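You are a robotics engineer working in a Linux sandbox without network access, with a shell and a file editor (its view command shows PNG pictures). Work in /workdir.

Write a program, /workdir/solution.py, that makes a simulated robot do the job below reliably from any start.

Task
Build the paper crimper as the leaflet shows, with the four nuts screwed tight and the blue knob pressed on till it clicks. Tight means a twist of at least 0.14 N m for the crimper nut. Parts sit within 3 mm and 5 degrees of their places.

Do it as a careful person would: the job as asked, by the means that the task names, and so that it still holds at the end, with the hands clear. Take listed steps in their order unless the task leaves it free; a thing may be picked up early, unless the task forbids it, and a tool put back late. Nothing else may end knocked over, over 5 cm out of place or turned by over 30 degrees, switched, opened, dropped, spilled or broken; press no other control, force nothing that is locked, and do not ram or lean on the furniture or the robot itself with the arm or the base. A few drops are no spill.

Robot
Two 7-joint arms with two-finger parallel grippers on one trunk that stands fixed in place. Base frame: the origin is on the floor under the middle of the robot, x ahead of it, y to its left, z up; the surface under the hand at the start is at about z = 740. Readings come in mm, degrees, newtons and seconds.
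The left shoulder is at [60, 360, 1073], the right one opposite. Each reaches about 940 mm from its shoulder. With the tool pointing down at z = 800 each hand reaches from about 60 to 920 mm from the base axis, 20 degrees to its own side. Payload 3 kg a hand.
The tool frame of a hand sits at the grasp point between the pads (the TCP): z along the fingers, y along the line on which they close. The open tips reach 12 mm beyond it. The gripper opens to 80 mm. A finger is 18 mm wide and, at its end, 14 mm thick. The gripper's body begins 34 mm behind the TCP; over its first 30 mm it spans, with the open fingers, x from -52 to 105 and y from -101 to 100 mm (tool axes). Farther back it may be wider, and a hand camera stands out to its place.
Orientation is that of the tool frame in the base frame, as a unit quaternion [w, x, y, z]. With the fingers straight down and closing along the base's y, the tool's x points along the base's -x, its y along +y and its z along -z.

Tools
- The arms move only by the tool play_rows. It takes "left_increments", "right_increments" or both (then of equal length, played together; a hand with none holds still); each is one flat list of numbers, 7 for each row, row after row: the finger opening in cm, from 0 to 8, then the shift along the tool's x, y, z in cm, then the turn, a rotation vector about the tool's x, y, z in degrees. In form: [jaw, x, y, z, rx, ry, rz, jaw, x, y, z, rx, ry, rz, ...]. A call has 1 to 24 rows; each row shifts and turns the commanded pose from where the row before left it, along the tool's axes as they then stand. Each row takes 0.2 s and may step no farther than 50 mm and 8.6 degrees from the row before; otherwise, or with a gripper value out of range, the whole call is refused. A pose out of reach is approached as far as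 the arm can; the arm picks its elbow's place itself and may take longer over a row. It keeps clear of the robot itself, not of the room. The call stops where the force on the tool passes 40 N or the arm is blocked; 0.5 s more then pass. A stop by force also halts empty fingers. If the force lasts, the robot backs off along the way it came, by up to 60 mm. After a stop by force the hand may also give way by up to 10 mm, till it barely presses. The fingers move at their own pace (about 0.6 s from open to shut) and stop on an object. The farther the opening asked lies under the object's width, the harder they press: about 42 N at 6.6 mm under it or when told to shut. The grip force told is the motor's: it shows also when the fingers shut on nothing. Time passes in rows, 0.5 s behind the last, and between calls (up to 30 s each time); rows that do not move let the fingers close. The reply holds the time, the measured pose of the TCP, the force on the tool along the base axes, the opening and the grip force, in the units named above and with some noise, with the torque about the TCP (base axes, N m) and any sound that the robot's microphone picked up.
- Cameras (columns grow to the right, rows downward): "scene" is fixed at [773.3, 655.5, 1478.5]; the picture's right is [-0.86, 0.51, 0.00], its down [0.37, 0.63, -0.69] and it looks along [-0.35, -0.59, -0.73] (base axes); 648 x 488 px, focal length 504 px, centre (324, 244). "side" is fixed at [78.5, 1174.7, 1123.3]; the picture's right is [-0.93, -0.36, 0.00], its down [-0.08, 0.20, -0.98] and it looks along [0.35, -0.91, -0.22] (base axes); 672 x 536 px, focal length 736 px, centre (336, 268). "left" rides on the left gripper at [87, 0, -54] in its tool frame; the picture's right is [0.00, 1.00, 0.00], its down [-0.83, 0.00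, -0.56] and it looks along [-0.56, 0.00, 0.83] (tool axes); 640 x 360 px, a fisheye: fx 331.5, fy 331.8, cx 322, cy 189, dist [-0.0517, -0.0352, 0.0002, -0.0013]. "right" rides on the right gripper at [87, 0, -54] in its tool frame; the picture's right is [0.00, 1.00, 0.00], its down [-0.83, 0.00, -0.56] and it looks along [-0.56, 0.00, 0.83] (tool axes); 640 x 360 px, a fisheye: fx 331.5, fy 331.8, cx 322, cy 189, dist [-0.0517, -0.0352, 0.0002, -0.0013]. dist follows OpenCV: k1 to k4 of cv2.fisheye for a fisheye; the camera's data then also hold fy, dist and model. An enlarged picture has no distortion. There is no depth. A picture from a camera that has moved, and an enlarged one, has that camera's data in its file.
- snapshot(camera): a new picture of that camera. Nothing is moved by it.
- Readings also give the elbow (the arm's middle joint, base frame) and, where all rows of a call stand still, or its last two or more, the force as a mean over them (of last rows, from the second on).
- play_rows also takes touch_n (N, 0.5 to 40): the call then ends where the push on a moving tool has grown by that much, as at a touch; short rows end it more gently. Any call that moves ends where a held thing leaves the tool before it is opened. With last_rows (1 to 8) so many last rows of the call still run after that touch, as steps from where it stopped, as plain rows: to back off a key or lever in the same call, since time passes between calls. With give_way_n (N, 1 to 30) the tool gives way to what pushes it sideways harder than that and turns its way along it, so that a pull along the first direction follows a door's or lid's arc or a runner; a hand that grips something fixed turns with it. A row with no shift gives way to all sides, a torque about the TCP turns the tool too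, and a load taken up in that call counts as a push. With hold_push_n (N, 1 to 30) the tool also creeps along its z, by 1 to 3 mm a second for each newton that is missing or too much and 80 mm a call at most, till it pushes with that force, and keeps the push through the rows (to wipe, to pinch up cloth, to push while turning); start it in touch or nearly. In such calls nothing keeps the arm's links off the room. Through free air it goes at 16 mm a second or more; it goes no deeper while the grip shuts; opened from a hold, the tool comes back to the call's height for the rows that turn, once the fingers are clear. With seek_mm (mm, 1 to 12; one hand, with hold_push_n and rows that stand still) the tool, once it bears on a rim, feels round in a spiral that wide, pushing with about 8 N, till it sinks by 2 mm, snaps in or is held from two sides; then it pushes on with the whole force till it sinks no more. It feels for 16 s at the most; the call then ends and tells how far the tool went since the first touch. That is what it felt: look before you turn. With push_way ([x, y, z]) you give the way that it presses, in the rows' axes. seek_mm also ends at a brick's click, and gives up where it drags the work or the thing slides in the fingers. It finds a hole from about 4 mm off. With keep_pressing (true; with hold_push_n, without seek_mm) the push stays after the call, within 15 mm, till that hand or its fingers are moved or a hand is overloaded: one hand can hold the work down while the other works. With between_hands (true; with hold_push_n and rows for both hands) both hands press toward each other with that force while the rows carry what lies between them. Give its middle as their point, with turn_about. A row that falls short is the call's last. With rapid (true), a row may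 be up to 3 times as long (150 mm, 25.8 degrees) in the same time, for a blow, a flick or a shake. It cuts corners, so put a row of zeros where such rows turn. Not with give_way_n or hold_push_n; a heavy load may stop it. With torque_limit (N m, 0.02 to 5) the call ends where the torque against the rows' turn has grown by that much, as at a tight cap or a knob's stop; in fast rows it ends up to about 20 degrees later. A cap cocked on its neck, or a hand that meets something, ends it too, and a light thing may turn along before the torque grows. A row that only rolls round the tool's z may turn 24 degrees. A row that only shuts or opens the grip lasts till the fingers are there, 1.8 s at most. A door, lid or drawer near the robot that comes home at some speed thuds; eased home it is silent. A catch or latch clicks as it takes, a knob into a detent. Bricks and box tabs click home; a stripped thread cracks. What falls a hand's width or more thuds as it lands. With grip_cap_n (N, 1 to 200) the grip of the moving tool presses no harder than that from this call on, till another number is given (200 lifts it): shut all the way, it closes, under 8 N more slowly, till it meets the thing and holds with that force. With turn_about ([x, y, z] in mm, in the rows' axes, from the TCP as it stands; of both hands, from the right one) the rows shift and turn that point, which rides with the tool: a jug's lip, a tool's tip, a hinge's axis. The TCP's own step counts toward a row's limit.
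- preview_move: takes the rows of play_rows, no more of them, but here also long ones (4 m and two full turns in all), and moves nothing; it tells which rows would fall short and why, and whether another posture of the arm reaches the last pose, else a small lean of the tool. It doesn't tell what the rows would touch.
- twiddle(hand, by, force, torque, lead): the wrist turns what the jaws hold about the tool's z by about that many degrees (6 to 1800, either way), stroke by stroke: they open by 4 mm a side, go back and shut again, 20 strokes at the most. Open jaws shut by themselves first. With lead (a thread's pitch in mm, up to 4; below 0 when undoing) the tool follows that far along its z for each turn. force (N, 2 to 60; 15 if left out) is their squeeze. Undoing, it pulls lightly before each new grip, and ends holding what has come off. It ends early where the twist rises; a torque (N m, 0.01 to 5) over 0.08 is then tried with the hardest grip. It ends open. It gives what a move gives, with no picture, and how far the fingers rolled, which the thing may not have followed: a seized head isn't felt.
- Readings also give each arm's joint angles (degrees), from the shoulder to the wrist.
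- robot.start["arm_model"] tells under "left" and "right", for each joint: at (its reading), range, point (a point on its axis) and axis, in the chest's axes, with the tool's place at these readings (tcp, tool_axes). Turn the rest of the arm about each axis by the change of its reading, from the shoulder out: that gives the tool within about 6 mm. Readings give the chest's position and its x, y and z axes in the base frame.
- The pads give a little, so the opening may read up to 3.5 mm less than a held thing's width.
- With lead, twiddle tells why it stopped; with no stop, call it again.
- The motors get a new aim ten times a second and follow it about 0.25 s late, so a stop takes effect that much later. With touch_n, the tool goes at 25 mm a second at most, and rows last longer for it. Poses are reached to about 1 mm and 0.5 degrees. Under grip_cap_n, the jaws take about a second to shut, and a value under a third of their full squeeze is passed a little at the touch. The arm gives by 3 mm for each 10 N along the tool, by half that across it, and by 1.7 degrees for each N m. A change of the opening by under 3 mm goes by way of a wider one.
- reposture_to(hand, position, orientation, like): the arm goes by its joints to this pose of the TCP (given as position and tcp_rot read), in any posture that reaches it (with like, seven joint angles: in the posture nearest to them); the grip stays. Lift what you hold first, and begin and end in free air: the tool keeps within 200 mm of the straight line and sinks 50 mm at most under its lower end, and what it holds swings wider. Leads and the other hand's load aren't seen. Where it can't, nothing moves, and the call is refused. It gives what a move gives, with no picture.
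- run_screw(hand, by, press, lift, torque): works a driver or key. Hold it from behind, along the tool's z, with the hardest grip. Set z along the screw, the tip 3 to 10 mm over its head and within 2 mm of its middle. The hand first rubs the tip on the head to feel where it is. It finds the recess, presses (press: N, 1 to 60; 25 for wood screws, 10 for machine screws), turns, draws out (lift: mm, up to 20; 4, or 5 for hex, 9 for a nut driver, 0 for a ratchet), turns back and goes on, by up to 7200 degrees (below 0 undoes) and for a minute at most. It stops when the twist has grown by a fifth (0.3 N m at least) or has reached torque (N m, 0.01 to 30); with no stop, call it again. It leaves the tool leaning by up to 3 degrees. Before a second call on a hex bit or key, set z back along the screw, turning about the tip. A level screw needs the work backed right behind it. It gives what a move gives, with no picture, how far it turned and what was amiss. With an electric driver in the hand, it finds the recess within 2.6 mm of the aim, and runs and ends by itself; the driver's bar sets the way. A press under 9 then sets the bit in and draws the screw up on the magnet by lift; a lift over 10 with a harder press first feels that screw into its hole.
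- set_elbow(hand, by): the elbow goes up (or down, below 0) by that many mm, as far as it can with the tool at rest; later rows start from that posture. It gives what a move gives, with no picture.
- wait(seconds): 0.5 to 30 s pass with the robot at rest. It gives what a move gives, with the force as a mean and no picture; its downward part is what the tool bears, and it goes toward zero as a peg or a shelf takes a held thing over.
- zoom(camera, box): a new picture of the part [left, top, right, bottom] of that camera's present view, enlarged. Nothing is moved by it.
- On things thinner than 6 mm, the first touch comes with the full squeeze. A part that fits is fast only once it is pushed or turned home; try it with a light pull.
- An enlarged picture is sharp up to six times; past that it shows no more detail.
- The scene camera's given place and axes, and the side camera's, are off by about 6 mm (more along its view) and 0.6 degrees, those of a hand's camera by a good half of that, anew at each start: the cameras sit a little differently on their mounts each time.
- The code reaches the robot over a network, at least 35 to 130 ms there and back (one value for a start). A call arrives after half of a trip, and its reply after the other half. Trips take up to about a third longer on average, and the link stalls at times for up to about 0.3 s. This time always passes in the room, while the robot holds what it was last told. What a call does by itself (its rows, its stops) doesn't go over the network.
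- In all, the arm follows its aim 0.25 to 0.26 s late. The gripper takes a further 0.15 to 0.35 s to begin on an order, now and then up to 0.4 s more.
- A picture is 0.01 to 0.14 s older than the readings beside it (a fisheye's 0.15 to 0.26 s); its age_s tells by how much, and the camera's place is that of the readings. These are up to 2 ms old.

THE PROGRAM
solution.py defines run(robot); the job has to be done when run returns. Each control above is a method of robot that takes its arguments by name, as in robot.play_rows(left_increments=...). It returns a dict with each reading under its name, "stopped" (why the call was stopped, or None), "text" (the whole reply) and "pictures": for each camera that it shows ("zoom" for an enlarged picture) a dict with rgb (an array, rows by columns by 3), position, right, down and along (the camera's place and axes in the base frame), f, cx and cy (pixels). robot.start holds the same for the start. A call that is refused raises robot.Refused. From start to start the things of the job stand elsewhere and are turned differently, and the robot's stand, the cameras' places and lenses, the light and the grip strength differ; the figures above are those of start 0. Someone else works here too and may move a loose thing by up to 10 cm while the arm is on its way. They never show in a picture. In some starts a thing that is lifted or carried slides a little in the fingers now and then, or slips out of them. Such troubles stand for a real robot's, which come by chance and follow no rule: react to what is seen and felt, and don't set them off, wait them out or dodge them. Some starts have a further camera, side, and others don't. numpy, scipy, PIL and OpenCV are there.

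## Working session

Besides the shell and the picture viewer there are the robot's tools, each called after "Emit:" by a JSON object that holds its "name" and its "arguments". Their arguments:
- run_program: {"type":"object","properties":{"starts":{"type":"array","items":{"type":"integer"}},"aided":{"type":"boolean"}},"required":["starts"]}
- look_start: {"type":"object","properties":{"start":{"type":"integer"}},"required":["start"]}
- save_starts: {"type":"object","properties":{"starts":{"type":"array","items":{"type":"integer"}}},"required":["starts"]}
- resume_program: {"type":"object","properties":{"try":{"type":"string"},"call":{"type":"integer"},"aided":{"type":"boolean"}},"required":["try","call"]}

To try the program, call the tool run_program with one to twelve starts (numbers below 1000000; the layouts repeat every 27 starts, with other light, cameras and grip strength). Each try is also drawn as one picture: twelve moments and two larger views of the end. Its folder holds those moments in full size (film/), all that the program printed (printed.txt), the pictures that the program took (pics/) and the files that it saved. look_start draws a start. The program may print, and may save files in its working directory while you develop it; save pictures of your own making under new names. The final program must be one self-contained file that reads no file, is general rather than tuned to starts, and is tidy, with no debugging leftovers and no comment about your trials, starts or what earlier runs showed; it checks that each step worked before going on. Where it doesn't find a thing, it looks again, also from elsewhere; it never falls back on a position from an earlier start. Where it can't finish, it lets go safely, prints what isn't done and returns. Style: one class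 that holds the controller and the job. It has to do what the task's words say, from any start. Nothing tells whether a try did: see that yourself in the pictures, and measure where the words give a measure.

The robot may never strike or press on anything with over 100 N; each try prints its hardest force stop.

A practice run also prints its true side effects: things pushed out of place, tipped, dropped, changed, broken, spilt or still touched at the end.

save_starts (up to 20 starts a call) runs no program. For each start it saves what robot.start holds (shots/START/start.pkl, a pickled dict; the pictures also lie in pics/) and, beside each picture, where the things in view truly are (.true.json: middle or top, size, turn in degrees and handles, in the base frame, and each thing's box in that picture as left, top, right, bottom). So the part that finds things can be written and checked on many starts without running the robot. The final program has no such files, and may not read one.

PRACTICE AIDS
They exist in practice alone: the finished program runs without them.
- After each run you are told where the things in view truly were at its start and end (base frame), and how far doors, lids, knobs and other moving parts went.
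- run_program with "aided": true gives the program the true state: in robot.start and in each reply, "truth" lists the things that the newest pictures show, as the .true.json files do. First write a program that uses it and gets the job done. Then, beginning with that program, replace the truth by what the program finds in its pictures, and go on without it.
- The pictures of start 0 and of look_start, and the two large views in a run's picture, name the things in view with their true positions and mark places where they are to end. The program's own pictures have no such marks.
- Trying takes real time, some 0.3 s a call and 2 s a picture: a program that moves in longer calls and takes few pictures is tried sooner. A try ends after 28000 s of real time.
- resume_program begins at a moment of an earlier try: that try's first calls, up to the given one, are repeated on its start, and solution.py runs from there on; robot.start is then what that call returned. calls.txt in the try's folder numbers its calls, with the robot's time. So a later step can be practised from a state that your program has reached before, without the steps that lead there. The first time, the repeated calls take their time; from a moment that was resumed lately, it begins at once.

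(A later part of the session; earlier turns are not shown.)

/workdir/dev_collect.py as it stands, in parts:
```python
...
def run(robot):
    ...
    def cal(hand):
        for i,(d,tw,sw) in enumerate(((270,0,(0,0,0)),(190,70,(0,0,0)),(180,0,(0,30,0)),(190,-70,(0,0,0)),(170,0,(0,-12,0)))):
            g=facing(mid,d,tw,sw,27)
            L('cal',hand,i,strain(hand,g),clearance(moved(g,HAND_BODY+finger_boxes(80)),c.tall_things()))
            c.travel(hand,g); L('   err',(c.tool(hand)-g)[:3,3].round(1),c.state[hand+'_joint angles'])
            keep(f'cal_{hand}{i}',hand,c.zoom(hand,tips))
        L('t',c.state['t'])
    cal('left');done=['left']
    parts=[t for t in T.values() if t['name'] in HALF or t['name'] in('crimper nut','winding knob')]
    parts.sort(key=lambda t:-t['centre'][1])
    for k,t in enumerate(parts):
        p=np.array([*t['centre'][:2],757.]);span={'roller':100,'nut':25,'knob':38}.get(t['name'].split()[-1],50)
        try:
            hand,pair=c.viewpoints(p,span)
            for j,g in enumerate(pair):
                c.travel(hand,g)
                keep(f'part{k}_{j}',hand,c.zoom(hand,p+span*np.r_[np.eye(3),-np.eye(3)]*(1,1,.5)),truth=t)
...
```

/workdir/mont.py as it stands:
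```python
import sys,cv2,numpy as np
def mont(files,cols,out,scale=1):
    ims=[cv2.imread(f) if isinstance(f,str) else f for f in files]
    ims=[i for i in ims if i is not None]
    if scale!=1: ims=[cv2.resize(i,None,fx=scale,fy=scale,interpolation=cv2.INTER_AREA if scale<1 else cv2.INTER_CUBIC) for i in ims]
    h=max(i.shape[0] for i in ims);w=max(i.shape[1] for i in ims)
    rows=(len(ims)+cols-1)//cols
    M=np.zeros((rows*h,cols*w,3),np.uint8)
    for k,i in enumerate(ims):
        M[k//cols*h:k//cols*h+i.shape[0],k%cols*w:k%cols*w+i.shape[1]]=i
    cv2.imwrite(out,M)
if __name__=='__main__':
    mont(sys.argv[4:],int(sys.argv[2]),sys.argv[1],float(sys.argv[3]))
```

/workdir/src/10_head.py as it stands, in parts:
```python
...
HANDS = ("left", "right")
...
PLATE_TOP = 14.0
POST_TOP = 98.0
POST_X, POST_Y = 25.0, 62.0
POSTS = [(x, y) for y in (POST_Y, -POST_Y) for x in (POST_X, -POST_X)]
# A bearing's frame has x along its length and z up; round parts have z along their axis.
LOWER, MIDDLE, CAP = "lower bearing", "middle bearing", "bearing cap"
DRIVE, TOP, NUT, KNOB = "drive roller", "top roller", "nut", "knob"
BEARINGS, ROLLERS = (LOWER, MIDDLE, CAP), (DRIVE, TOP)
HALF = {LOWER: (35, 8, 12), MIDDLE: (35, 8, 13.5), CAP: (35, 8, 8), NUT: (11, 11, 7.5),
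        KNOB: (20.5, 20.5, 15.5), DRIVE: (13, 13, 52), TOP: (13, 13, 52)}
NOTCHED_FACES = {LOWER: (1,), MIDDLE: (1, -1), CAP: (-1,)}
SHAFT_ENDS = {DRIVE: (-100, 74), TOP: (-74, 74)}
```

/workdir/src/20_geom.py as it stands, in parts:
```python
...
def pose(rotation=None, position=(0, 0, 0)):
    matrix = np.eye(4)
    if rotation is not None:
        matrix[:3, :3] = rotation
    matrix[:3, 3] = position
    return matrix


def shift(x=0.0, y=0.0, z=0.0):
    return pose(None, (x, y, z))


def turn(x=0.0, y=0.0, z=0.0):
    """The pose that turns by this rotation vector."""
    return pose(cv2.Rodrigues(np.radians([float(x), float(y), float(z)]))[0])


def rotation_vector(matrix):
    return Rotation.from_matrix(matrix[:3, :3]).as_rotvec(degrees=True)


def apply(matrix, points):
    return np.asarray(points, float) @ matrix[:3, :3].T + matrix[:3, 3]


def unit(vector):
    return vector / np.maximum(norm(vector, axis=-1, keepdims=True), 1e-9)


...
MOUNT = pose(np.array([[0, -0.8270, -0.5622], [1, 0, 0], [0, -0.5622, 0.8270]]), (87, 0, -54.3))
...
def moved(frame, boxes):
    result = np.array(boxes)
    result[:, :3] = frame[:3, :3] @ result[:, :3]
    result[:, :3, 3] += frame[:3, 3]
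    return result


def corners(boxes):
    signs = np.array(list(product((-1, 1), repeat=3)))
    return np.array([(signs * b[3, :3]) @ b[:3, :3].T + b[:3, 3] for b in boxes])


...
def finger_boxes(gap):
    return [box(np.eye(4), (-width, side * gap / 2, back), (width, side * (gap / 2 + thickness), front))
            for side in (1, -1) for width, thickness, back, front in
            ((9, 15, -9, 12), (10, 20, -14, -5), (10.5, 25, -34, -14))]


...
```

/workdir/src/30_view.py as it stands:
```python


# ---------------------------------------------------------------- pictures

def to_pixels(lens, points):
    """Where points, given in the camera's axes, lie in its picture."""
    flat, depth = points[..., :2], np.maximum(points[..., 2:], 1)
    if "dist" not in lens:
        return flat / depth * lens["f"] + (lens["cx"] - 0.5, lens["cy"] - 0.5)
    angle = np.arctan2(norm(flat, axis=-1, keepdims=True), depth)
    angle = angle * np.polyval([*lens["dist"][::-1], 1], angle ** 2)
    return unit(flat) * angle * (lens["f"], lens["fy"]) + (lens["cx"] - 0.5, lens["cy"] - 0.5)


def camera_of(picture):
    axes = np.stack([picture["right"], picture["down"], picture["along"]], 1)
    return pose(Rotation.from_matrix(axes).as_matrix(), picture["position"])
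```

View /workdir/v/a.png

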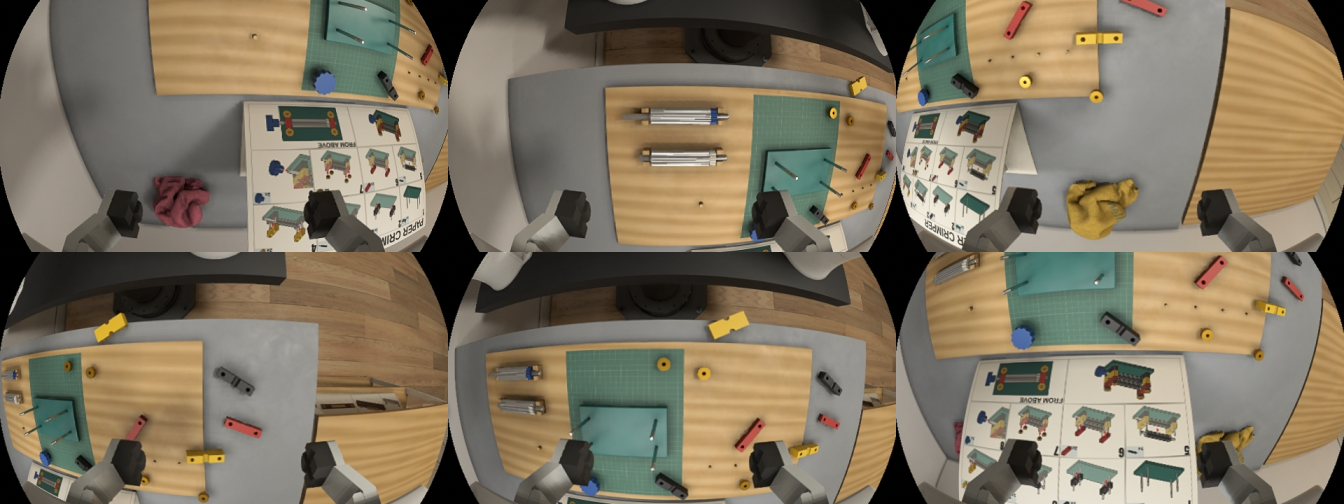

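View /workdir/v/b.png

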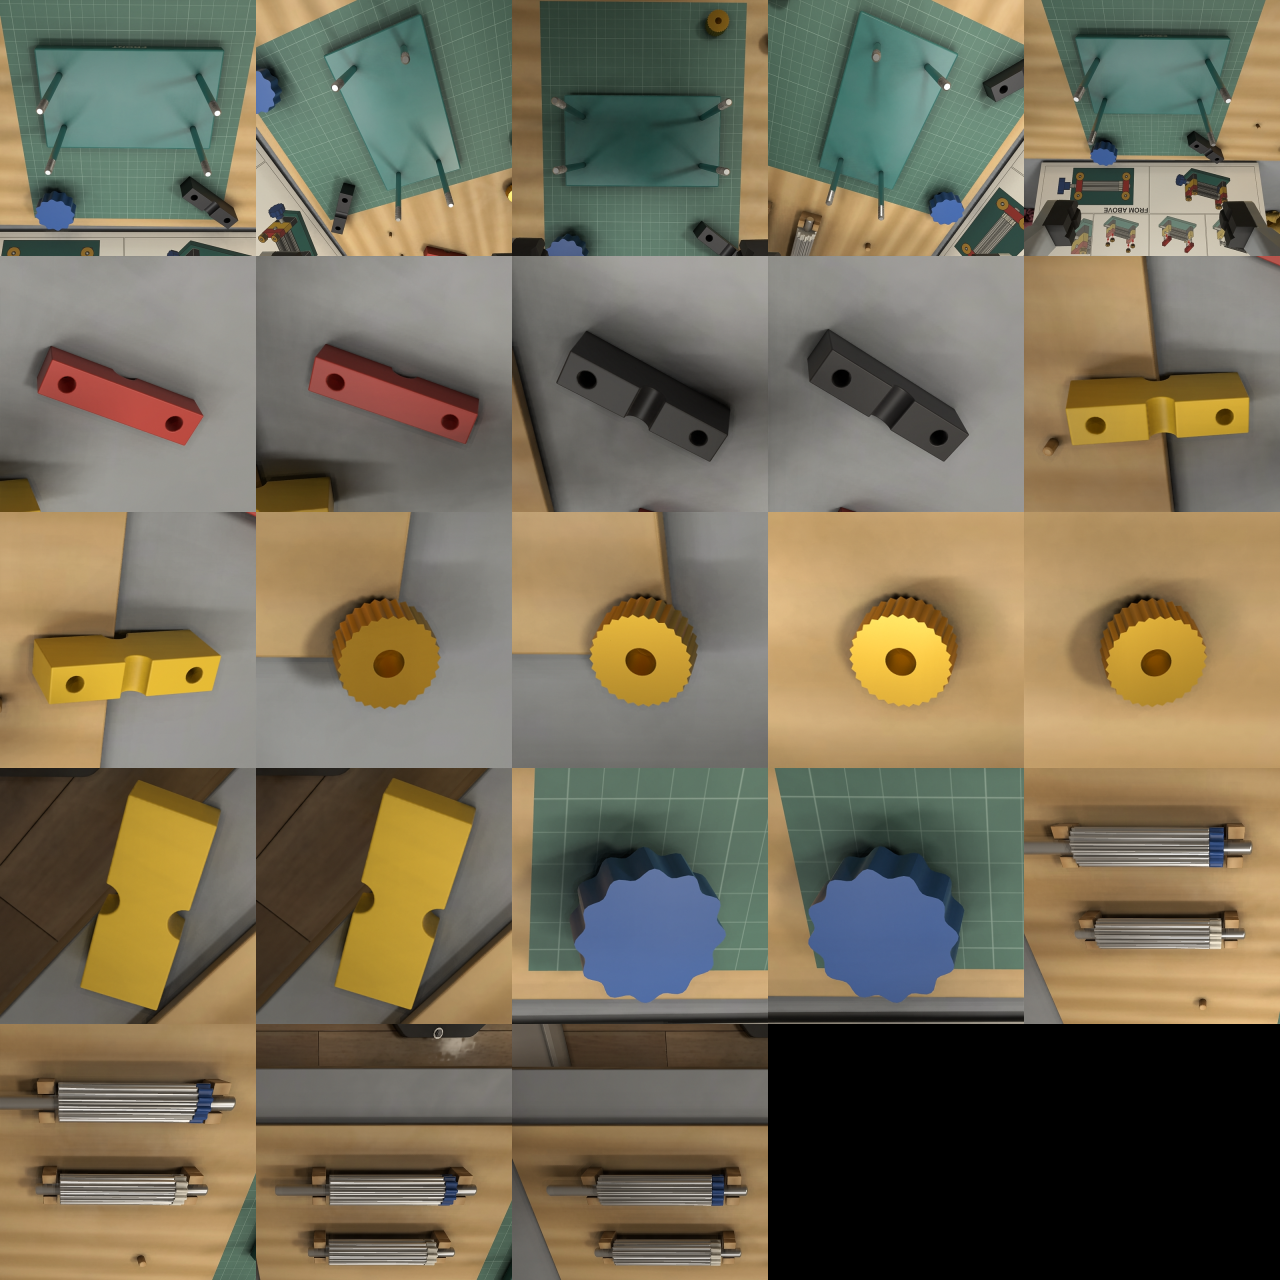

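```bash
cd /workdir; cat > src/35_fit.py <<'EOF'


# ---------------------------------------------------------------- edge models
# An edge sample is a 5 x 3 array: its point, its direction, the normals of the two faces that meet
# there and, for the outline of a cylinder, the signed radius by which it stands off the axis.

X, Y, Z = np.eye(3)


def straight(start, end, *faces, radius=0.0, spacing=3.5):
    start, end = np.array(start, float), np.array(end, float)
    count = max(2, round(norm(end - start) / spacing))
    return [(start + (end - start) * (i + 0.5) / count, unit(end - start), faces[0], faces[-1], (radius, 0, 0))
            for i in range(count)]


def ring(centre, radius, face, count, rim=True, turns=1.0, first=X, lobes=0.0):
    """Samples of a circle on a face; a rim is seen from its side too."""
    def point(angle):
        outward = np.cos(angle) * first + np.sin(angle) * np.cross(face, first)
        return centre + outward * (radius + lobes * np.cos(12 * angle)), outward

    return [(point(a)[0], unit(point(a + 0.01)[0] - point(a - 0.01)[0]), face, point(a)[1] if rim else face, 0 * X)
            for a in 2 * np.pi * turns * (np.arange(count) + 0.5) / count]


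def flanks(start, end, radius, spacing=3.5):
    return [edge for side in (1, -1) for edge in straight(start, end, 0 * X, radius=side * radius, spacing=spacing)]


def rectangle(x, y, z, spacing):
    return [edge for side in (1, -1) for edge in
            straight((side * x, -y, z), (side * x, y, z), Z, spacing=spacing)
            + straight((-x, side * y, z), (x, side * y, z), Z, spacing=spacing)]


def bearing_edges(kind):
    (length, width, height), edges = HALF[kind], []
    for a, b in product((1, -1), repeat=2):
        edges += straight((a * length, b * width, -height), (a * length, b * width, height), a * X, b * Y)
        edges += straight((a * length, -width, b * height), (a * length, width, b * height), a * X, b * Z)
        edges += ring(np.array([a * POST_X, 0, b * height]), 3.75, b * Z, 14, rim=False)
        notched = b in NOTCHED_FACES[kind]
        for end in (1, -1):
            edges += straight((end * 5.3 * notched, a * width, b * height), (end * length, a * width, b * height),
                              a * Y, b * Z, spacing=5)
        if notched:
            edges += straight((a * 5.3, -width, b * height), (a * 5.3, width, b * height), b * Z, spacing=2.5)
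            edges += ring(np.array([0, a * width, b * height]), 5.3, a * Y, 8, rim=False, turns=0.5, first=a * b * X)
    return edges


def roller_edges(kind):
    edges = flanks(-51 * Z, 51 * Z, 12.7, spacing=8) + ring(42 * Z, 12.3, 0 * Z, 0)
    for side, end in zip((-1, 1), SHAFT_ENDS[kind]):
        edges += flanks(side * 53 * Z, (end - side * 2) * Z, 5, spacing=2.2)
        edges += ring(side * 52 * Z, 12, side * Z, 28) + ring(end * Z, 4, side * Z, 18)
    return edges


def base_edges():
    edges = rectangle(47.6, 81.6, PLATE_TOP - 0.4, 9)
    for x, y in POSTS:
        edges += ring(np.array([x, y, POST_TOP]), 2.05, Z, 12, rim=False)
        edges += flanks((x, y, POST_TOP - 16), (x, y, POST_TOP - 1.5), 2.93, spacing=2.5)
    return edges


def edge_model(edges, discs=()):
    """Edge samples, and the discs (radius, z) that hide what lies behind them."""
    return SimpleNamespace(edges=np.array(edges, np.float32).transpose(1, 0, 2), discs=discs)


MODELS = {kind: edge_model(bearing_edges(kind)) for kind in BEARINGS}
MODELS.update({kind: edge_model(roller_edges(kind), [(12, 52), (12, -52)]) for kind in ROLLERS})
MODELS[NUT] = edge_model(
    ring(7.5 * Z, 10.6, Z, 44) + ring(-2.5 * Z, 10.6, -Z, 32) + ring(-7.5 * Z, 7, -Z, 24)
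    + ring(7.5 * Z, 3.3, Z, 20, rim=False) + ring(-7.5 * Z, 3.3, -Z, 20, rim=False)
    + flanks(-2.5 * Z, 7.5 * Z, 10.85, spacing=1.5) + flanks(-7.5 * Z, -2.5 * Z, 7, spacing=1.2), [(11, -2.5)])
MODELS[KNOB] = edge_model(
    ring(15.5 * Z, 19.4, Z, 72, lobes=1.1) + ring(-0.5 * Z, 19.4, -Z, 72, lobes=1.1) + ring(-15.5 * Z, 10, -Z, 32)
    + flanks(-15.5 * Z, -0.5 * Z, 10, spacing=1.5), [(20.5, -0.5)])
MODELS[BASE] = edge_model(base_edges())
MODELS[BOARD] = edge_model(rectangle(160, 370, 0, 12))


# ---------------------------------------------------------------- fitting a model to pictures

def sample(image, pixels, border=cv2.BORDER_CONSTANT):
    return cv2.remap(image, np.float32(pixels), None, cv2.INTER_LINEAR, borderMode=border)


def outline(model, view, frames):
    """For each pose and edge sample: its pixel, the direction across the edge there, and whether it shows."""
    points, directions, first, second, radii = model.edges
    into = (inv(view.camera) @ frames).astype(np.float32)
    rotations, offsets = into[:, :3, :3].transpose(0, 2, 1), into[:, None, :3, 3]
    sight = -offsets @ into[:, :3, :3] - points
    points = points + radii[:, :1] * unit(np.cross(directions, sight))
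    facing_us = np.maximum((first * sight).sum(2), (second * sight).sum(2)) > 0.08 * norm(offsets, axis=2)
    shows = facing_us | (radii[:, 0] != 0)
    for radius, z in model.discs:
        along = (z - points[..., 2:]) / (sight[..., 2:] + 1e-6)
        shows &= (along[..., 0] < 0.002) | (norm((points + along * sight)[..., :2], axis=2) > radius)
    pixels = to_pixels(view.lens, points @ rotations + offsets)
    ahead = to_pixels(view.lens, (points + directions) @ rotations + offsets) - pixels
    return pixels, unit(ahead[..., ::-1] * (1, -1)), shows & (sample(view.open, pixels) > 0.9)


def agreement(field, pixels, across):
    """How well the picture's edges run the model's way at these pixels, up to about 1."""
    values = sample(field, pixels)
    return values[..., 0] * (across[..., 0] ** 2 - across[..., 1] ** 2) + 2 * values[..., 1] * across.prod(-1)


def nearest_edges(view, pixels, across, reach):
    """How far across its own direction each sample finds an edge in the picture, and how clear that is."""
    steps = np.arange(-reach - 1, reach + 1.1, 0.5)
    line = pixels[:, None] + steps[:, None] * across[:, None]
    profile = sum(sample(view.features, line + aside * across[:, None, ::-1] * (1, -1), cv2.BORDER_REPLICATE)
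                  for aside in (-1.3, 0, 1.3)) / 3
    slope = norm(profile[:, 2:] - profile[:, :-2], axis=2)
    before, here, after = slope[:, :-2], slope[:, 1:-1], slope[:, 2:]
    distance = steps[2:-2] + np.clip(0.25 * (before - after) / np.minimum(before - 2 * here + after, -1e-6), -0.5, 0.5)
    merit = np.where((here >= before) & (here > after), np.sqrt(here) * np.exp(-(distance / reach) ** 2), 0)
    best = np.arange(len(pixels)), merit.argmax(1)
    return distance[best], (merit[best] > 0) * here[best] ** 2 / (here[best] ** 2 + FAINT_EDGE ** 2)


def fit(kind, views, guess, spread, axes=np.eye(4), search=True):
    """The pose near a guess at which a model meets the edges in the pictures, and a score up to 1.

    The spread tells how far the guess may be off: three shifts and three turns, in the given axes.
    """
    model, spread, random = MODELS[kind], np.array(spread, float), np.random.default_rng(0)
    pivot = pose(axes[:3, :3], guess[:3, 3])

    def frames(changes):
        steps = np.tile(np.eye(4), (len(changes), 1, 1))
        steps[:, :3, :3] = Rotation.from_rotvec(changes[:, 3:] * spread[3:], degrees=True).as_matrix()
        steps[:, :3, 3] = changes[:, :3] * spread[:3]
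        return pivot @ steps @ inv(pivot) @ guess

    def rate(changes, blur):
        total = count = 0
        for view in views:
            pixels, across, shows = outline(sparse, view, frames(changes))
            total = total + (agreement(view.fields[blur], pixels, across) * shows).sum(1)
            count = count + shows.sum(1)
        return total / (count + 5) - 0.002 * (changes ** 2).sum(1)

    best, sparse = np.zeros((1, 6)), SimpleNamespace(edges=model.edges[:, ::2], discs=model.discs)
    for scatter, blur in SEARCH_STAGES if search else ():
        changes = np.r_[best, best[random.integers(len(best), size=200)] + scatter * random.normal(size=(200, 6))]
        best = changes[np.argsort(-rate(changes, blur))[:10]]
    change = best[0]
    for reach in (5, 4, 3, 2.5, 2, 2):
        slopes, misses, weights = [], [], []
        for view in views:
            pixels, across, shows = outline(model, view, frames(change + np.r_[[np.zeros(6)], 0.01 * np.eye(6)]))
            if shows[0].any():
                pixels, across = pixels[:, shows[0]], across[0, shows[0]]
                miss, clear = nearest_edges(view, pixels[0], across, reach)
                slopes += list(((pixels[1:] - pixels[0]) * across).sum(2).T / 0.01)
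                misses += list(miss)
                weights += list(clear * (agreement(view.fields[0], pixels[:1] + miss[:, None] * across, across)[0] > 0)
                                / (1 + (2 * miss / reach) ** 2) ** 2)
        if len(misses) < 10:
            return guess, 0.0
        weighted = np.array(slopes).T * weights / 4
        change = change + np.linalg.solve(weighted @ slopes + np.eye(6), weighted @ misses - change)
    return frames(change[None])[0], np.mean(weights)
EOF
cat >> src/30_view.py <<'EOF'


def make_view(picture, camera, hidden=(), grain=1.0):
    """A picture made ready for measuring: shrunk by its grain, with these boxes masked out."""
    rgb = cv2.resize(picture["rgb"], None, fx=1 / grain, fy=1 / grain, interpolation=cv2.INTER_AREA)
    lens = {key: picture[key] / grain for key in ("f", "fy", "cx", "cy") if key in picture}
    mask = np.ones(rgb.shape[:2], np.float32)
    if "dist" in picture:
        lens["dist"] = picture["dist"]
        mask[norm(np.indices(mask.shape).T - (lens["cx"], lens["cy"]), axis=2).T > 0.9 * lens["f"]] = 0
    for points in corners(hidden):
        between = points[:, None, None] + np.linspace(0, 0.5, 3)[:, None] * (points[:, None] - points[:, None, None])
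        pixels = to_pixels(lens, apply(inv(camera), between.reshape(-1, 3)))
        cv2.fillConvexPoly(mask, cv2.convexHull(np.int32(np.clip(pixels, -9000, 9000))), 0)
    features = np.log(cv2.GaussianBlur(np.float32(rgb), (0, 0), 0.7) + 15) @ FEATURE_MIX
    dy, dx = np.gradient(features, axis=(0, 1))
    field = np.dstack([(dx * dx - dy * dy).sum(2), 2 * (dx * dy).sum(2)])
    field /= (dx * dx + dy * dy).sum(2, keepdims=True) + FAINT_EDGE ** 2
    fields = {blur: cv2.GaussianBlur(field, (0, 0), blur + 0.6) * (1 + blur / 4) for blur in (0, 2, 5)}
    return SimpleNamespace(camera=camera, lens=lens, features=features, fields=fields,
                           open=cv2.erode(mask, np.ones((5, 5)), borderValue=0))
EOF
python3 - <<'EOF'
s=open('/workdir/src/10_head.py').read()
s=s.replace('BEARINGS, ROLLERS =','BASE, BOARD, LEAFLET = "base", "board", "leaflet"\nBEARINGS, ROLLERS =')
s+='''
# Log red, green and blue are mixed into brightness, redness and yellowness.
FEATURE_MIX = np.float32([[1 / 3, 1, 0.5], [1 / 3, -1, 0.5], [1 / 3, 0, -1]])
FAINT_EDGE = 0.02
SEARCH_STAGES = ((1, 5), (0.6, 5), (0.4, 5), (0.25, 2), (0.15, 2))
'''
open('/workdir/src/10_head.py','w').write(s)
EOF
cat > data.py <<'EOF'
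import pickle,glob,os,time
exec(''.join(open(f).read() for f in sorted(glob.glob('/workdir/src/[1-4]*.py'))))
from mont import mont
RUNS=sorted(glob.glob('/workdir/runs/013_start*'),key=lambda s:int(s.split('start')[1]))
KIND={'crimper nut':NUT,'winding knob':KNOB}
class Run:
    def __init__(s,d):
        s.d=d;idx,s.T=pickle.load(open(d+'/index.pkl','rb'));s.I={i['name']:i for i in idx};s.n=d.split('start')[1]
        s.mount={h:MOUNT for h in HANDS}
        if os.path.exists(d+'/mount.pkl'): s.mount=pickle.load(open(d+'/mount.pkl','rb'))
        s.bias={h:np.array(s.I['start_'+h]['pic']['position'])-(s.I['start_'+h]['tool']@MOUNT)[:3,3] for h in HANDS}
    def get(s,n): return [t for t in s.T if n in t['name']]
    def pic(s,n): return dict(s.I[n]['pic'],rgb=cv2.imread(f'{s.d}/{n}.png')[:,:,::-1].copy())
    def tool(s,n):
        i=s.I[n]; t=camera_of(i['pic'])@inv(MOUNT); t[:3,3]=i['tool'][:3,3]; return t
    def view(s,n,grain=1,hidden=[]):
        i=s.I[n];t=s.tool(n)
        v=make_view(s.pic(n),t@s.mount[i['hand']],list(moved(t,finger_boxes(i['gap'])))+list(hidden),grain);v.tool=t;v.rgb=s.pic(n)['rgb'];v.grain=grain
        return v
def draw(v,kind,frame,txt='',size=320):
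    im=cv2.resize(v.rgb[:,:,::-1],None,fx=2/v.grain,fy=2/v.grain).copy()
    px,ac,sh=outline(MODELS[kind],v,frame[None])
    for p,a in zip(px[0][sh[0]],ac[0][sh[0]]):
        t=a[::-1]*(1,-1)*1.2
        cv2.line(im,tuple(np.int32((p+.5-t)*2*16-8)),tuple(np.int32((p+.5+t)*2*16-8)),(0,255,0) if kind!=BASE else (0,0,255),1,cv2.LINE_AA,4)
    if size: im=cv2.resize(im,(size,size*im.shape[0]//im.shape[1]),interpolation=cv2.INTER_AREA)
    cv2.putText(im,txt,(3,14),0,0.45,(255,255,255),1,cv2.LINE_AA)
    return im
def sheet(ims,cols,out):
    h=max(i.shape[0] for i in ims);w=max(i.shape[1] for i in ims)
    S=np.zeros((h*-(-len(ims)//cols),w*cols,3),np.uint8)
    for k,i in enumerate(ims): S[k//cols*h:k//cols*h+i.shape[0],k%cols*w:k%cols*w+i.shape[1]]=i
    cv2.imwrite(out,S)
EOF
cat > t_cal.py <<'EOF'
from data import *
np.set_printoptions(precision=2,suppress=True,linewidth=200)
r=Run(RUNS[0])
for h in HANDS:
    print(h,r.bias[h],MOUNT[:3,2])
    print(np.array([np.array(i['pic']['position'])-(r.tool(n)@MOUNT)[:3,3] for n,i in r.I.items() if i['hand']==h])[::4].T)
    print(np.array([rotation_vector(inv(i['tool'])@r.tool(n)) for n,i in r.I.items() if i['hand']==h])[::4].T)
ims=[]
for d in RUNS[:4]:
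    r=Run(d);b=r.get('base')[0]['centre'];B=shift(b[0]+2,b[1]-2,749)
    for k in range(5):
        v=r.view(f'cal_left{k}');t=time.time()
        F,s=fit(BASE,[v],B,(5,5,5,.5,.5,1.5));print(r.n,k,F[:3,3]-[b[0],b[1],749],rotation_vector(F),round(s,2),round(time.time()-t,2))
        ims.append(draw(v,BASE,F,f'{s:.2f}'))
sheet(ims,5,'v/a.png')
EOF
OMP_NUM_THREADS=1 python3 t_cal.py
```

```text
left [0.7 1.6 0. ] [-0.56  0.    0.83]
[[ 0.72  0.78  0.16  0.48  0.43  0.79  0.72  0.75  0.62]
 [ 1.63  1.31  1.26  0.57  1.65  1.38  1.36  1.4   1.33]
 [ 0.03  0.24 -0.08 -0.22  0.05 -0.16  0.27 -0.26  0.02]]
[[-0.01 -0.04  0.05 -0.01 -0.05 -0.03 -0.03  0.   -0.03]
 [-0.02 -0.02  0.09  0.02 -0.03  0.02 -0.03  0.07 -0.11]
 [-0.01  0.1  -0.07  0.12  0.06  0.09  0.05  0.    0.07]]
right [1.4 0.  0.1] [-0.56  0.    0.83]
[[ 1.43  1.89  1.66  1.75  1.61  1.11]
 [ 0.03  0.24 -0.05 -0.05 -0.38 -0.19]
 [ 0.15  0.17  0.26 -0.13  0.    0.29]]
[[-0.01 -0.05 -0.04 -0.01 -0.06 -0.01]
 [-0.03  0.04 -0.05 -0.05 -0.03 -0.05]
 [-0.01  0.11  0.05  0.03  0.04  0.02]]
0 0 [-5.44  1.93  4.52] [-0.04  0.27 -0.24] 0.59 0.07
0 1 [-2.02 -5.71  4.36] [-0.11  0.12 -0.14] 0.86 0.07
0 2 [-3.04  0.23  7.13] [ 0.03  0.14 -0.04] 0.79 0.07
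0 3 [-2.    6.02  4.33] [0.18 0.06 0.  ] 0.74 0.07
0 4 [-7.03  0.09  2.75] [ 0.11  0.18 -0.07] 0.78 0.07
3 0 [ 1.64 -0.15 -2.86] [ 0.24 -0.25 -0.23] 0.83 0.08
3 1 [ 0.2   1.1  -3.07] [ 0.38  0.23 -0.33] 0.89 0.08
3 2 [-0.52 -0.03 -3.  ] [ 0.1  -0.25 -0.4 ] 0.81 0.07
3 3 [ 0.77 -0.51 -3.2 ] [-0.13 -0.37 -0.3 ] 0.84 0.07
3 4 [ 1.6   0.19 -3.06] [ 0.33 -0.29 -0.24] 0.83 0.07
5 0 [ 2.   -1.89 -2.57] [-0.1   0.01 -0.01] 0.84 0.07
5 1 [ 2.07  1.03 -2.38] [-0.07 -0.1  -0.16] 0.84 0.07
5 2 [-0.4  -1.76 -3.05] [-0.14  0.06  0.13] 0.78 0.06
5 3 [-1.68 -2.39 -2.54] [-0.08  0.29  0.03] 0.83 0.07
5 4 [ 2.23 -1.96 -2.52] [-0.22 -0.02  0.13] 0.81 0.05
6 0 [-4.65 -1.63  2.15] [-0.15  0.09  0.42] 0.82 0.05
6 1 [-0.14 -3.96  3.17] [-0.1   0.05  0.7 ] 0.85 0.07
6 2 [-1.83 -2.92  3.74] [-0.02  0.06  0.47] 0.79 0.07
6 3 [-1.8   4.45  2.51] [0.24 0.08 0.44] 0.82 0.07
6 4 [-4.46 -0.53  1.72] [-0.06  0.13  0.37] 0.79 0.07
```

```bash
cd /workdir; cat > t_cal.py <<'EOF'
from data import *
np.set_printoptions(precision=2,suppress=True,linewidth=200)
def calibrate(views,base,use):
    sights=[]
    for v in views:
        F,s=fit(BASE,[v],base,(5,5,5,.5,.5,1.5))
        sights.append((v.tool,apply(inv(v.camera)@F,MARKS),s))
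    def un(p): return MOUNT@shift(*p[:3])@turn(*p[3:6]), base@shift(*p[6:9])@turn(z=p[9])
    def res(p):
        m,b=un(p)
        return np.r_[np.ravel([(unit(apply(inv(t@m)@b,MARKS))-unit(P))*200/0.2 for t,P,s in sights]),p/[4,4,6,.6,.6,.6,20,20,10,5]]
    o=least_squares(res,np.zeros(10),loss='soft_l1')
    return o.x,*un(o.x),np.sqrt(np.mean(o.fun[:-10]**2))*.2
MARKS=np.array([(x,y,POST_TOP) for x,y in POSTS]+[(x*1.9,y*1.3,PLATE_TOP) for x,y in POSTS])
for d in RUNS:
    r=Run(d);r.mount={h:MOUNT for h in HANDS};b=r.get('base')[0]['centre'];B=shift(b[0],b[1],749);M={}
    for h in HANDS:
        out=[]
        for use in (0,1):
            V=[r.view(f'cal_{h}{k}') for k in range(5)]
            if use:
                for k,v in enumerate(V):
                    c=camera_of(r.pic(f'cal_{h}{k}'));c[:3,3]-=r.bias[h];v.camera=c;v.tool=c@inv(MOUNT)
            x,m,bb,e=calibrate(V,B,use);out.append(f'{x[6:]} e {e:.2f}')
            if not use: M[h]=m
        print(r.n,h,x[:6],*out)
    pickle.dump(M,open(d+'/mount.pkl','wb'))
for d in RUNS[:3]:
  r=Run(d)
  print(np.array([np.array(r.I[n]['pic']['position'])-(r.tool(n)@MOUNT)[:3,3]-r.bias['left'] for n in [f'cal_left{k}' for k in range(5)]+[f'part{k}_{j}' for k in range(3) for j in (0,1,'raw')]]).T)
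EOF
OMP_NUM_THREADS=1 python3 t_cal.py
```

```text
0 left [ 1.54  2.11  6.81 -0.05 -0.39  0.21] [ 0.24  0.14 -0.3  -0.54] e 0.39 [-0.31  0.32 -0.08 -0.44] e 0.34
0 right [-0.23 -3.92 -4.   -0.1   0.32 -0.06] [ 0.23  0.27 -0.16  0.42] e 0.13 [-0.15  0.47  0.5   0.43] e 0.19
3 left [ 0.49  2.51 -3.38  0.34 -0.02 -0.4 ] [ 0.23  0.09 -0.19  0.01] e 0.10 [-0.24  0.01  0.76  0.01] e 0.08
3 right [ 1.02  1.6   1.8  -0.38 -0.01 -0.04] [-0.04  0.32 -0.37 -0.08] e 0.10 [-0.32  0.33  0.88 -0.14] e 0.10
5 left [ 2.01  0.24 -4.16  0.01 -0.18  0.56] [-0.32  0.04  0.5  -0.17] e 0.11 [-0.78 -0.1   0.81 -0.52] e 0.14
5 right [ 3.02  2.49  0.28  0.27 -0.27  0.36] [-0.35 -0.07 -1.39 -0.08] e 0.09 [-0.86 -0.07 -1.38 -0.11] e 0.09
6 left [-0.58  2.17  3.39 -0.04  0.38 -0.22] [0.27 0.51 0.32 0.79] e 0.25 [-0.14  0.45  1.43  0.86] e 0.19
6 right [-0.57  2.35  6.31  0.28 -0.08  0.04] [0.24 0.31 0.31 0.07] e 0.15 [-0.25  0.31  1.36  0.38] e 0.15
7 left [ 0.95 -4.3  -3.88 -0.02  0.26 -0.35] [-0.05 -0.   -0.04  0.19] e 0.07 [-0.33 -0.4   1.09  0.46] e 0.12
7 right [ 1.14  0.7  -0.26  0.01  0.16 -0.16] [0.16 0.01 0.23 0.08] e 0.08 [-0.18  0.07  0.97  0.01] e 0.12
8 left [ 3.01  1.26 -2.09 -0.18  0.29 -0.77] [-0.4  -0.2   0.03  0.86] e 0.22 [-1.33 -0.06 -0.16  0.9 ] e 0.28
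8 right [-0.13 -0.06 -0.48  0.11  0.31 -0.5 ] [-0.25  0.14 -0.27  0.41] e 0.10 [-0.95  0.18  0.88  0.6 ] e 0.14
10 left [ 3.15 -1.98 -1.13 -0.05 -0.25 -0.24] [0.05 0.15 0.38 0.08] e 0.07 [-0.32 -0.11  0.92 -0.06] e 0.09
10 right [-2.18 -0.81 -2.85 -0.08  0.16  0.14] [ 0.21  0.13  0.14 -0.24] e 0.07 [-0.34 -0.14  1.01  0.07] e 0.11
12 left [-0.56  1.49  0.55  0.11 -0.38  0.19] [-0.23  0.07 -0.13 -0.15] e 0.11 [-0.69 -0.08  0.76 -0.01] e 0.10
12 right [ 0.11  1.01 -0.66 -0.31  0.1   0.33] [ 0.14  0.33 -0.17  0.11] e 0.14 [-0.16  0.32  0.57  0.31] e 0.17
15 left [-0.2   1.82 -4.61 -0.24 -0.57  0.13] [-0.16  0.09 -0.27 -0.42] e 0.21 [-0.85 -0.05  0.19 -0.14] e 0.12
15 right [-1.99  0.96  3.94 -0.6   0.03  0.13] [-0.46 -0.11 -0.53 -0.1 ] e 0.21 [-1.04 -0.07  0.45 -0.31] e 0.24
16 left [-0.62  0.49  2.21 -0.23  0.36 -0.26] [-0.12  1.32 -1.14  0.85] e 0.51 [-0.57  1.48  0.08  0.45] e 0.34
16 right [-1.04  0.09 -1.23  0.17 -0.29 -0.44] [0.08 0.27 0.24 0.26] e 0.18 [-0.13  0.31  0.87  0.16] e 0.14
18 left [ 1.43  1.21 -0.34 -0.24  0.01  0.48] [-0.02  0.36  0.96 -0.23] e 0.12 [-0.43  0.65  1.23 -0.2 ] e 0.12
18 right [-2.32  0.09 -4.13 -0.21 -0.32  0.31] [-0.07  0.2  -0.77 -0.57] e 0.13 [-0.4   0.31  0.27 -0.54] e 0.18
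21 left [-0.03 -0.54  0.8  -0.24 -0.1   0.26] [-0.18 -0.03 -0.31  0.13] e 0.15 [-0.36  0.07 -0.01 -0.16] e 0.10
21 right [ 3.75  1.19 -0.4  -0.21 -0.91  0.77] [-0.1   0.37 -0.21 -0.44] e 0.24 [-0.37  0.48  0.97 -0.8 ] e 0.22
[[-0.26 -0.19 -0.21 -0.54  0.01  0.12  0.32 -0.22  0.04 -0.34 -0.34 -0.27 -0.21 -0.11]
 [-0.74  0.29 -0.09 -0.34 -0.18 -0.32 -0.71 -1.03  0.04  0.2   0.04  0.05 -0.53 -0.55]
 [-0.41  0.38 -0.2  -0.08  0.21 -0.03 -0.06 -0.22 -0.14 -0.02 -0.03  0.05 -0.05 -0.05]]
[[ 0.23 -0.27 -0.43 -0.36  0.16 -0.05  0.28  0.27  0.09  0.17  0.17  0.32  0.06  0.16]
 [ 0.19  0.24  0.02 -0.68  0.1  -0.1  -0.24 -0.1  -0.3  -0.23 -0.26 -0.3  -0.09  0.04]
 [ 0.11  0.27  0.12  0.32  0.23  0.04 -0.02 -0.13  0.22  0.1   0.2   0.5   0.14  0.03]]
[[ 0.05 -0.24 -0.31 -0.41  0.04 -0.01 -0.08 -0.08 -0.21 -0.38 -0.29  0.02 -0.18 -0.17]
 [ 0.38  0.18 -0.09 -0.49 -0.31 -0.3  -0.48 -0.45 -0.2   0.22  0.27  0.08  0.06  0.  ]
 [-0.01 -0.37 -0.17 -0.06  0.11 -0.29 -0.06 -0.07 -0.21  0.07  0.06 -0.13 -0.28 -0.27]]
```

View /workdir/v/a.png

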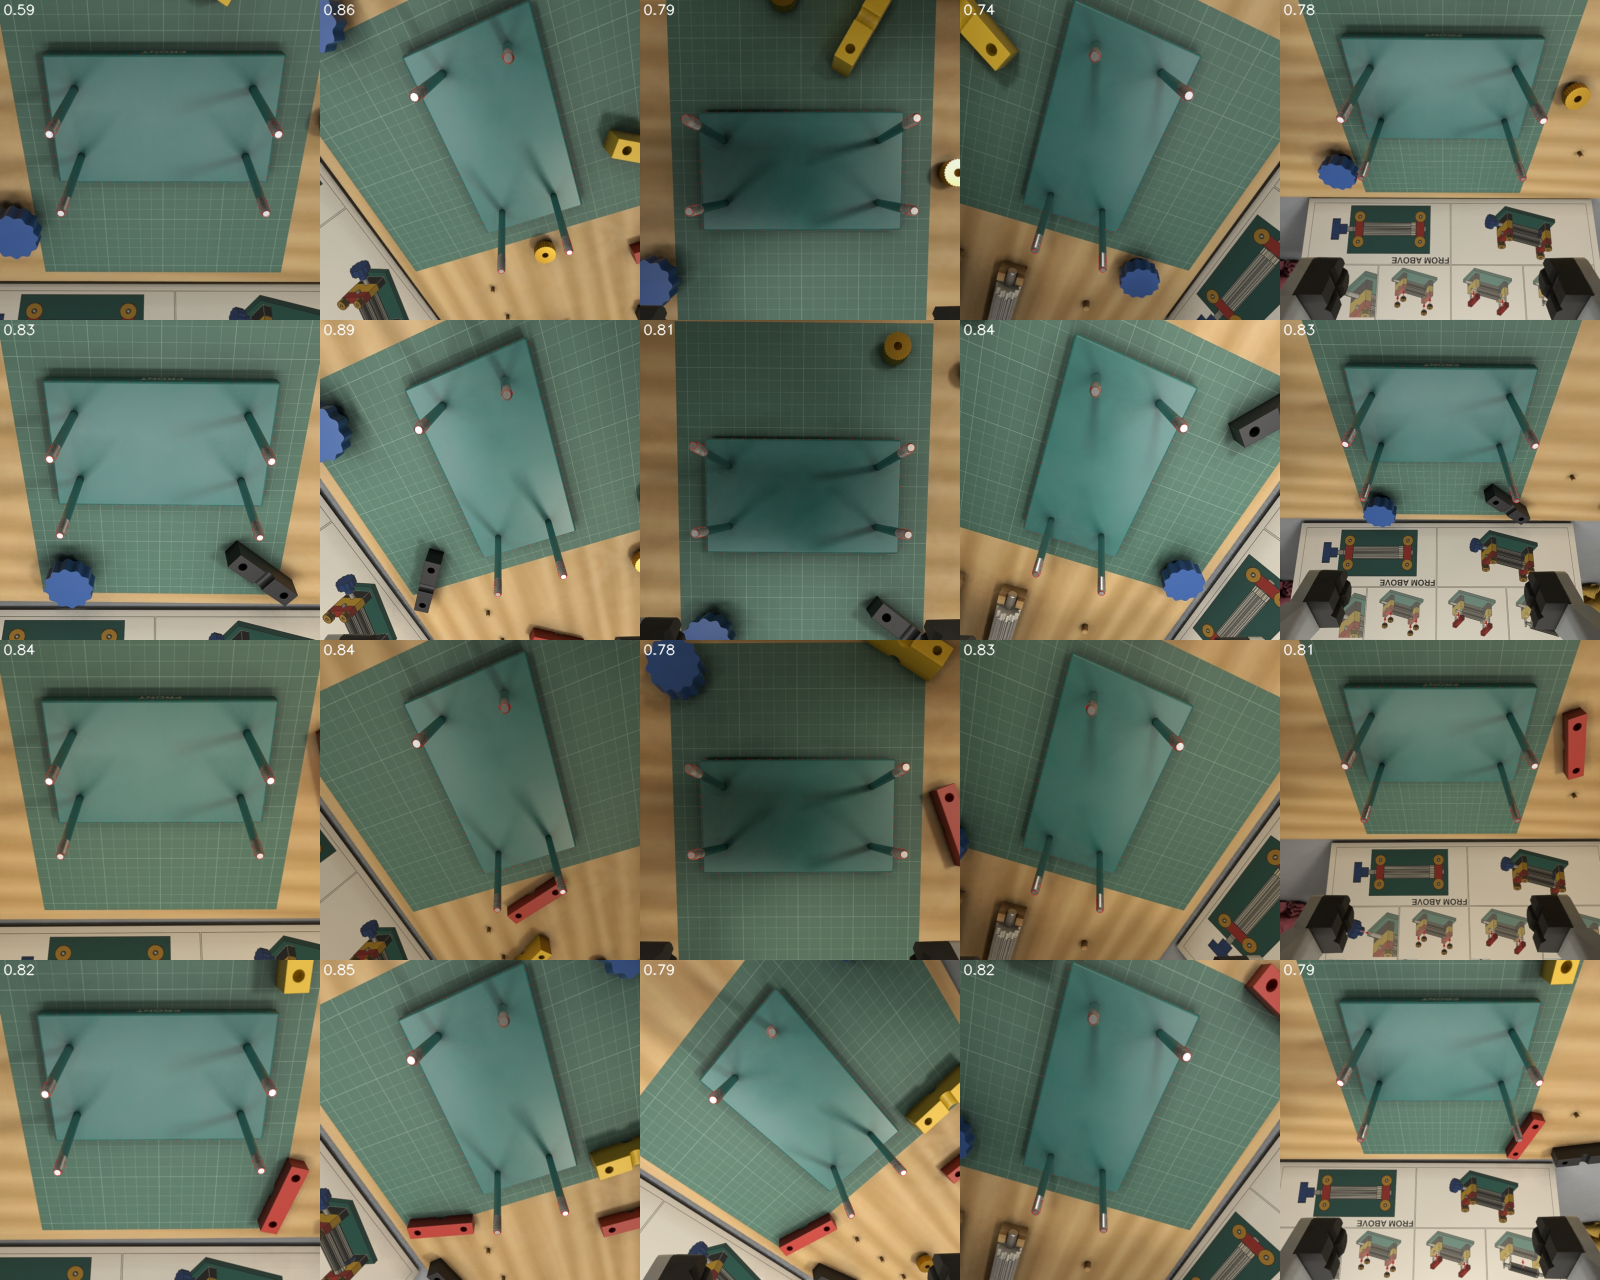

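```bash
cd /workdir; cat > t_col.py <<'EOF'
from data import *
import matplotlib; matplotlib.use('Agg'); import matplotlib.pyplot as plt
np.set_printoptions(precision=2,suppress=True,linewidth=200)
S={}
rng=np.random.default_rng(0)
for d in RUNS:
    r=Run(d);b=np.array(r.get('base')[0]['centre']);b[2]=749
    for n in r.I:
        if not(n.startswith('survey') or n.endswith('raw')): continue
        v=r.view(n)
        def at(P):
            P=np.array(P,float).reshape(-1,3);px=to_pixels(v.lens,apply(inv(v.camera),P))[None]
            s=v.camera[:3,3]-P
            ok=(sample(v.open,px)[0]>.9)&(norm(s[:,:2],axis=1)<s[:,2])
            return sample(v.features,px)[0][ok]
        g=rng.uniform(-1,1,(600,3))*(150,360,0)
        w=at(b+g[abs(g[:,1])>125])
        if len(w)<30: continue
        ref=np.median(w,0)
        add=lambda k,f:S.setdefault(k,[]).extend(f-ref)
        S.setdefault('ref',[]).append(ref)
        add('wood',w[:10]);g=rng.uniform(-1,1,(10,3))
        add('mat',at(b+g*(30,100,0)+(-100,0,0)));add('plate',at(b+g*(15,40,0)+(0,0,14)));add('table',at(b+g*(150,60,0)+(0,440,-9)));
        for t in r.T:
            c=np.array(t['centre'])
            if 'roller' in t['name']: add('roller',at(c+g[:6]*(8,35,0)+(0,0,8)))
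            elif 'bearing' in t['name']:
                a=np.radians(t['yaw']+90);add(t['name'],at(c+np.outer([-15,15,-31,31],[np.cos(a),np.sin(a),0])+(0,0,4)))
            elif 'nut' in t['name'] or 'knob' in t['name']: add(t['name'],at(c+[(7,0,6),(-7,0,6),(0,7,6),(0,-7,6)]))
fig,ax=plt.subplots(1,3,figsize=(18,7))
col={'wood':'tan','mat':'g','plate':'c','table':'gray','roller':'m','lower bearing':'k','middle bearing':'y','bearing cap':'r','crimper nut':'orange','winding knob':'b'}
for k,c in col.items():
    f=np.array(S[k]);print(k,len(f),*np.percentile(f,[2,50,98],axis=0).T);f=f[rng.permutation(len(f))[:700]]
    for a,(i,j) in zip(ax,((1,2),(0,2),(0,1))): a.plot(f[:,i],f[:,j],'.',c=c,ms=3);a.grid(True);a.set_xlabel('LRY'[i]);a.set_ylabel('LRY'[j])
print('ref',*np.percentile(S['ref'],[0,50,100],axis=0).T)
plt.tight_layout();plt.savefig('v/a.png',dpi=80)
EOF
OMP_NUM_THREADS=1 python3 t_col.py
```

```text
Traceback (most recent call last):
  File "/workdir/t_col.py", line 2, in <module>
    import matplotlib; matplotlib.use('Agg'); import matplotlib.pyplot as plt
    ^^^^^^^^^^^^^^^^^
ModuleNotFoundError: No module named 'matplotlib'
```

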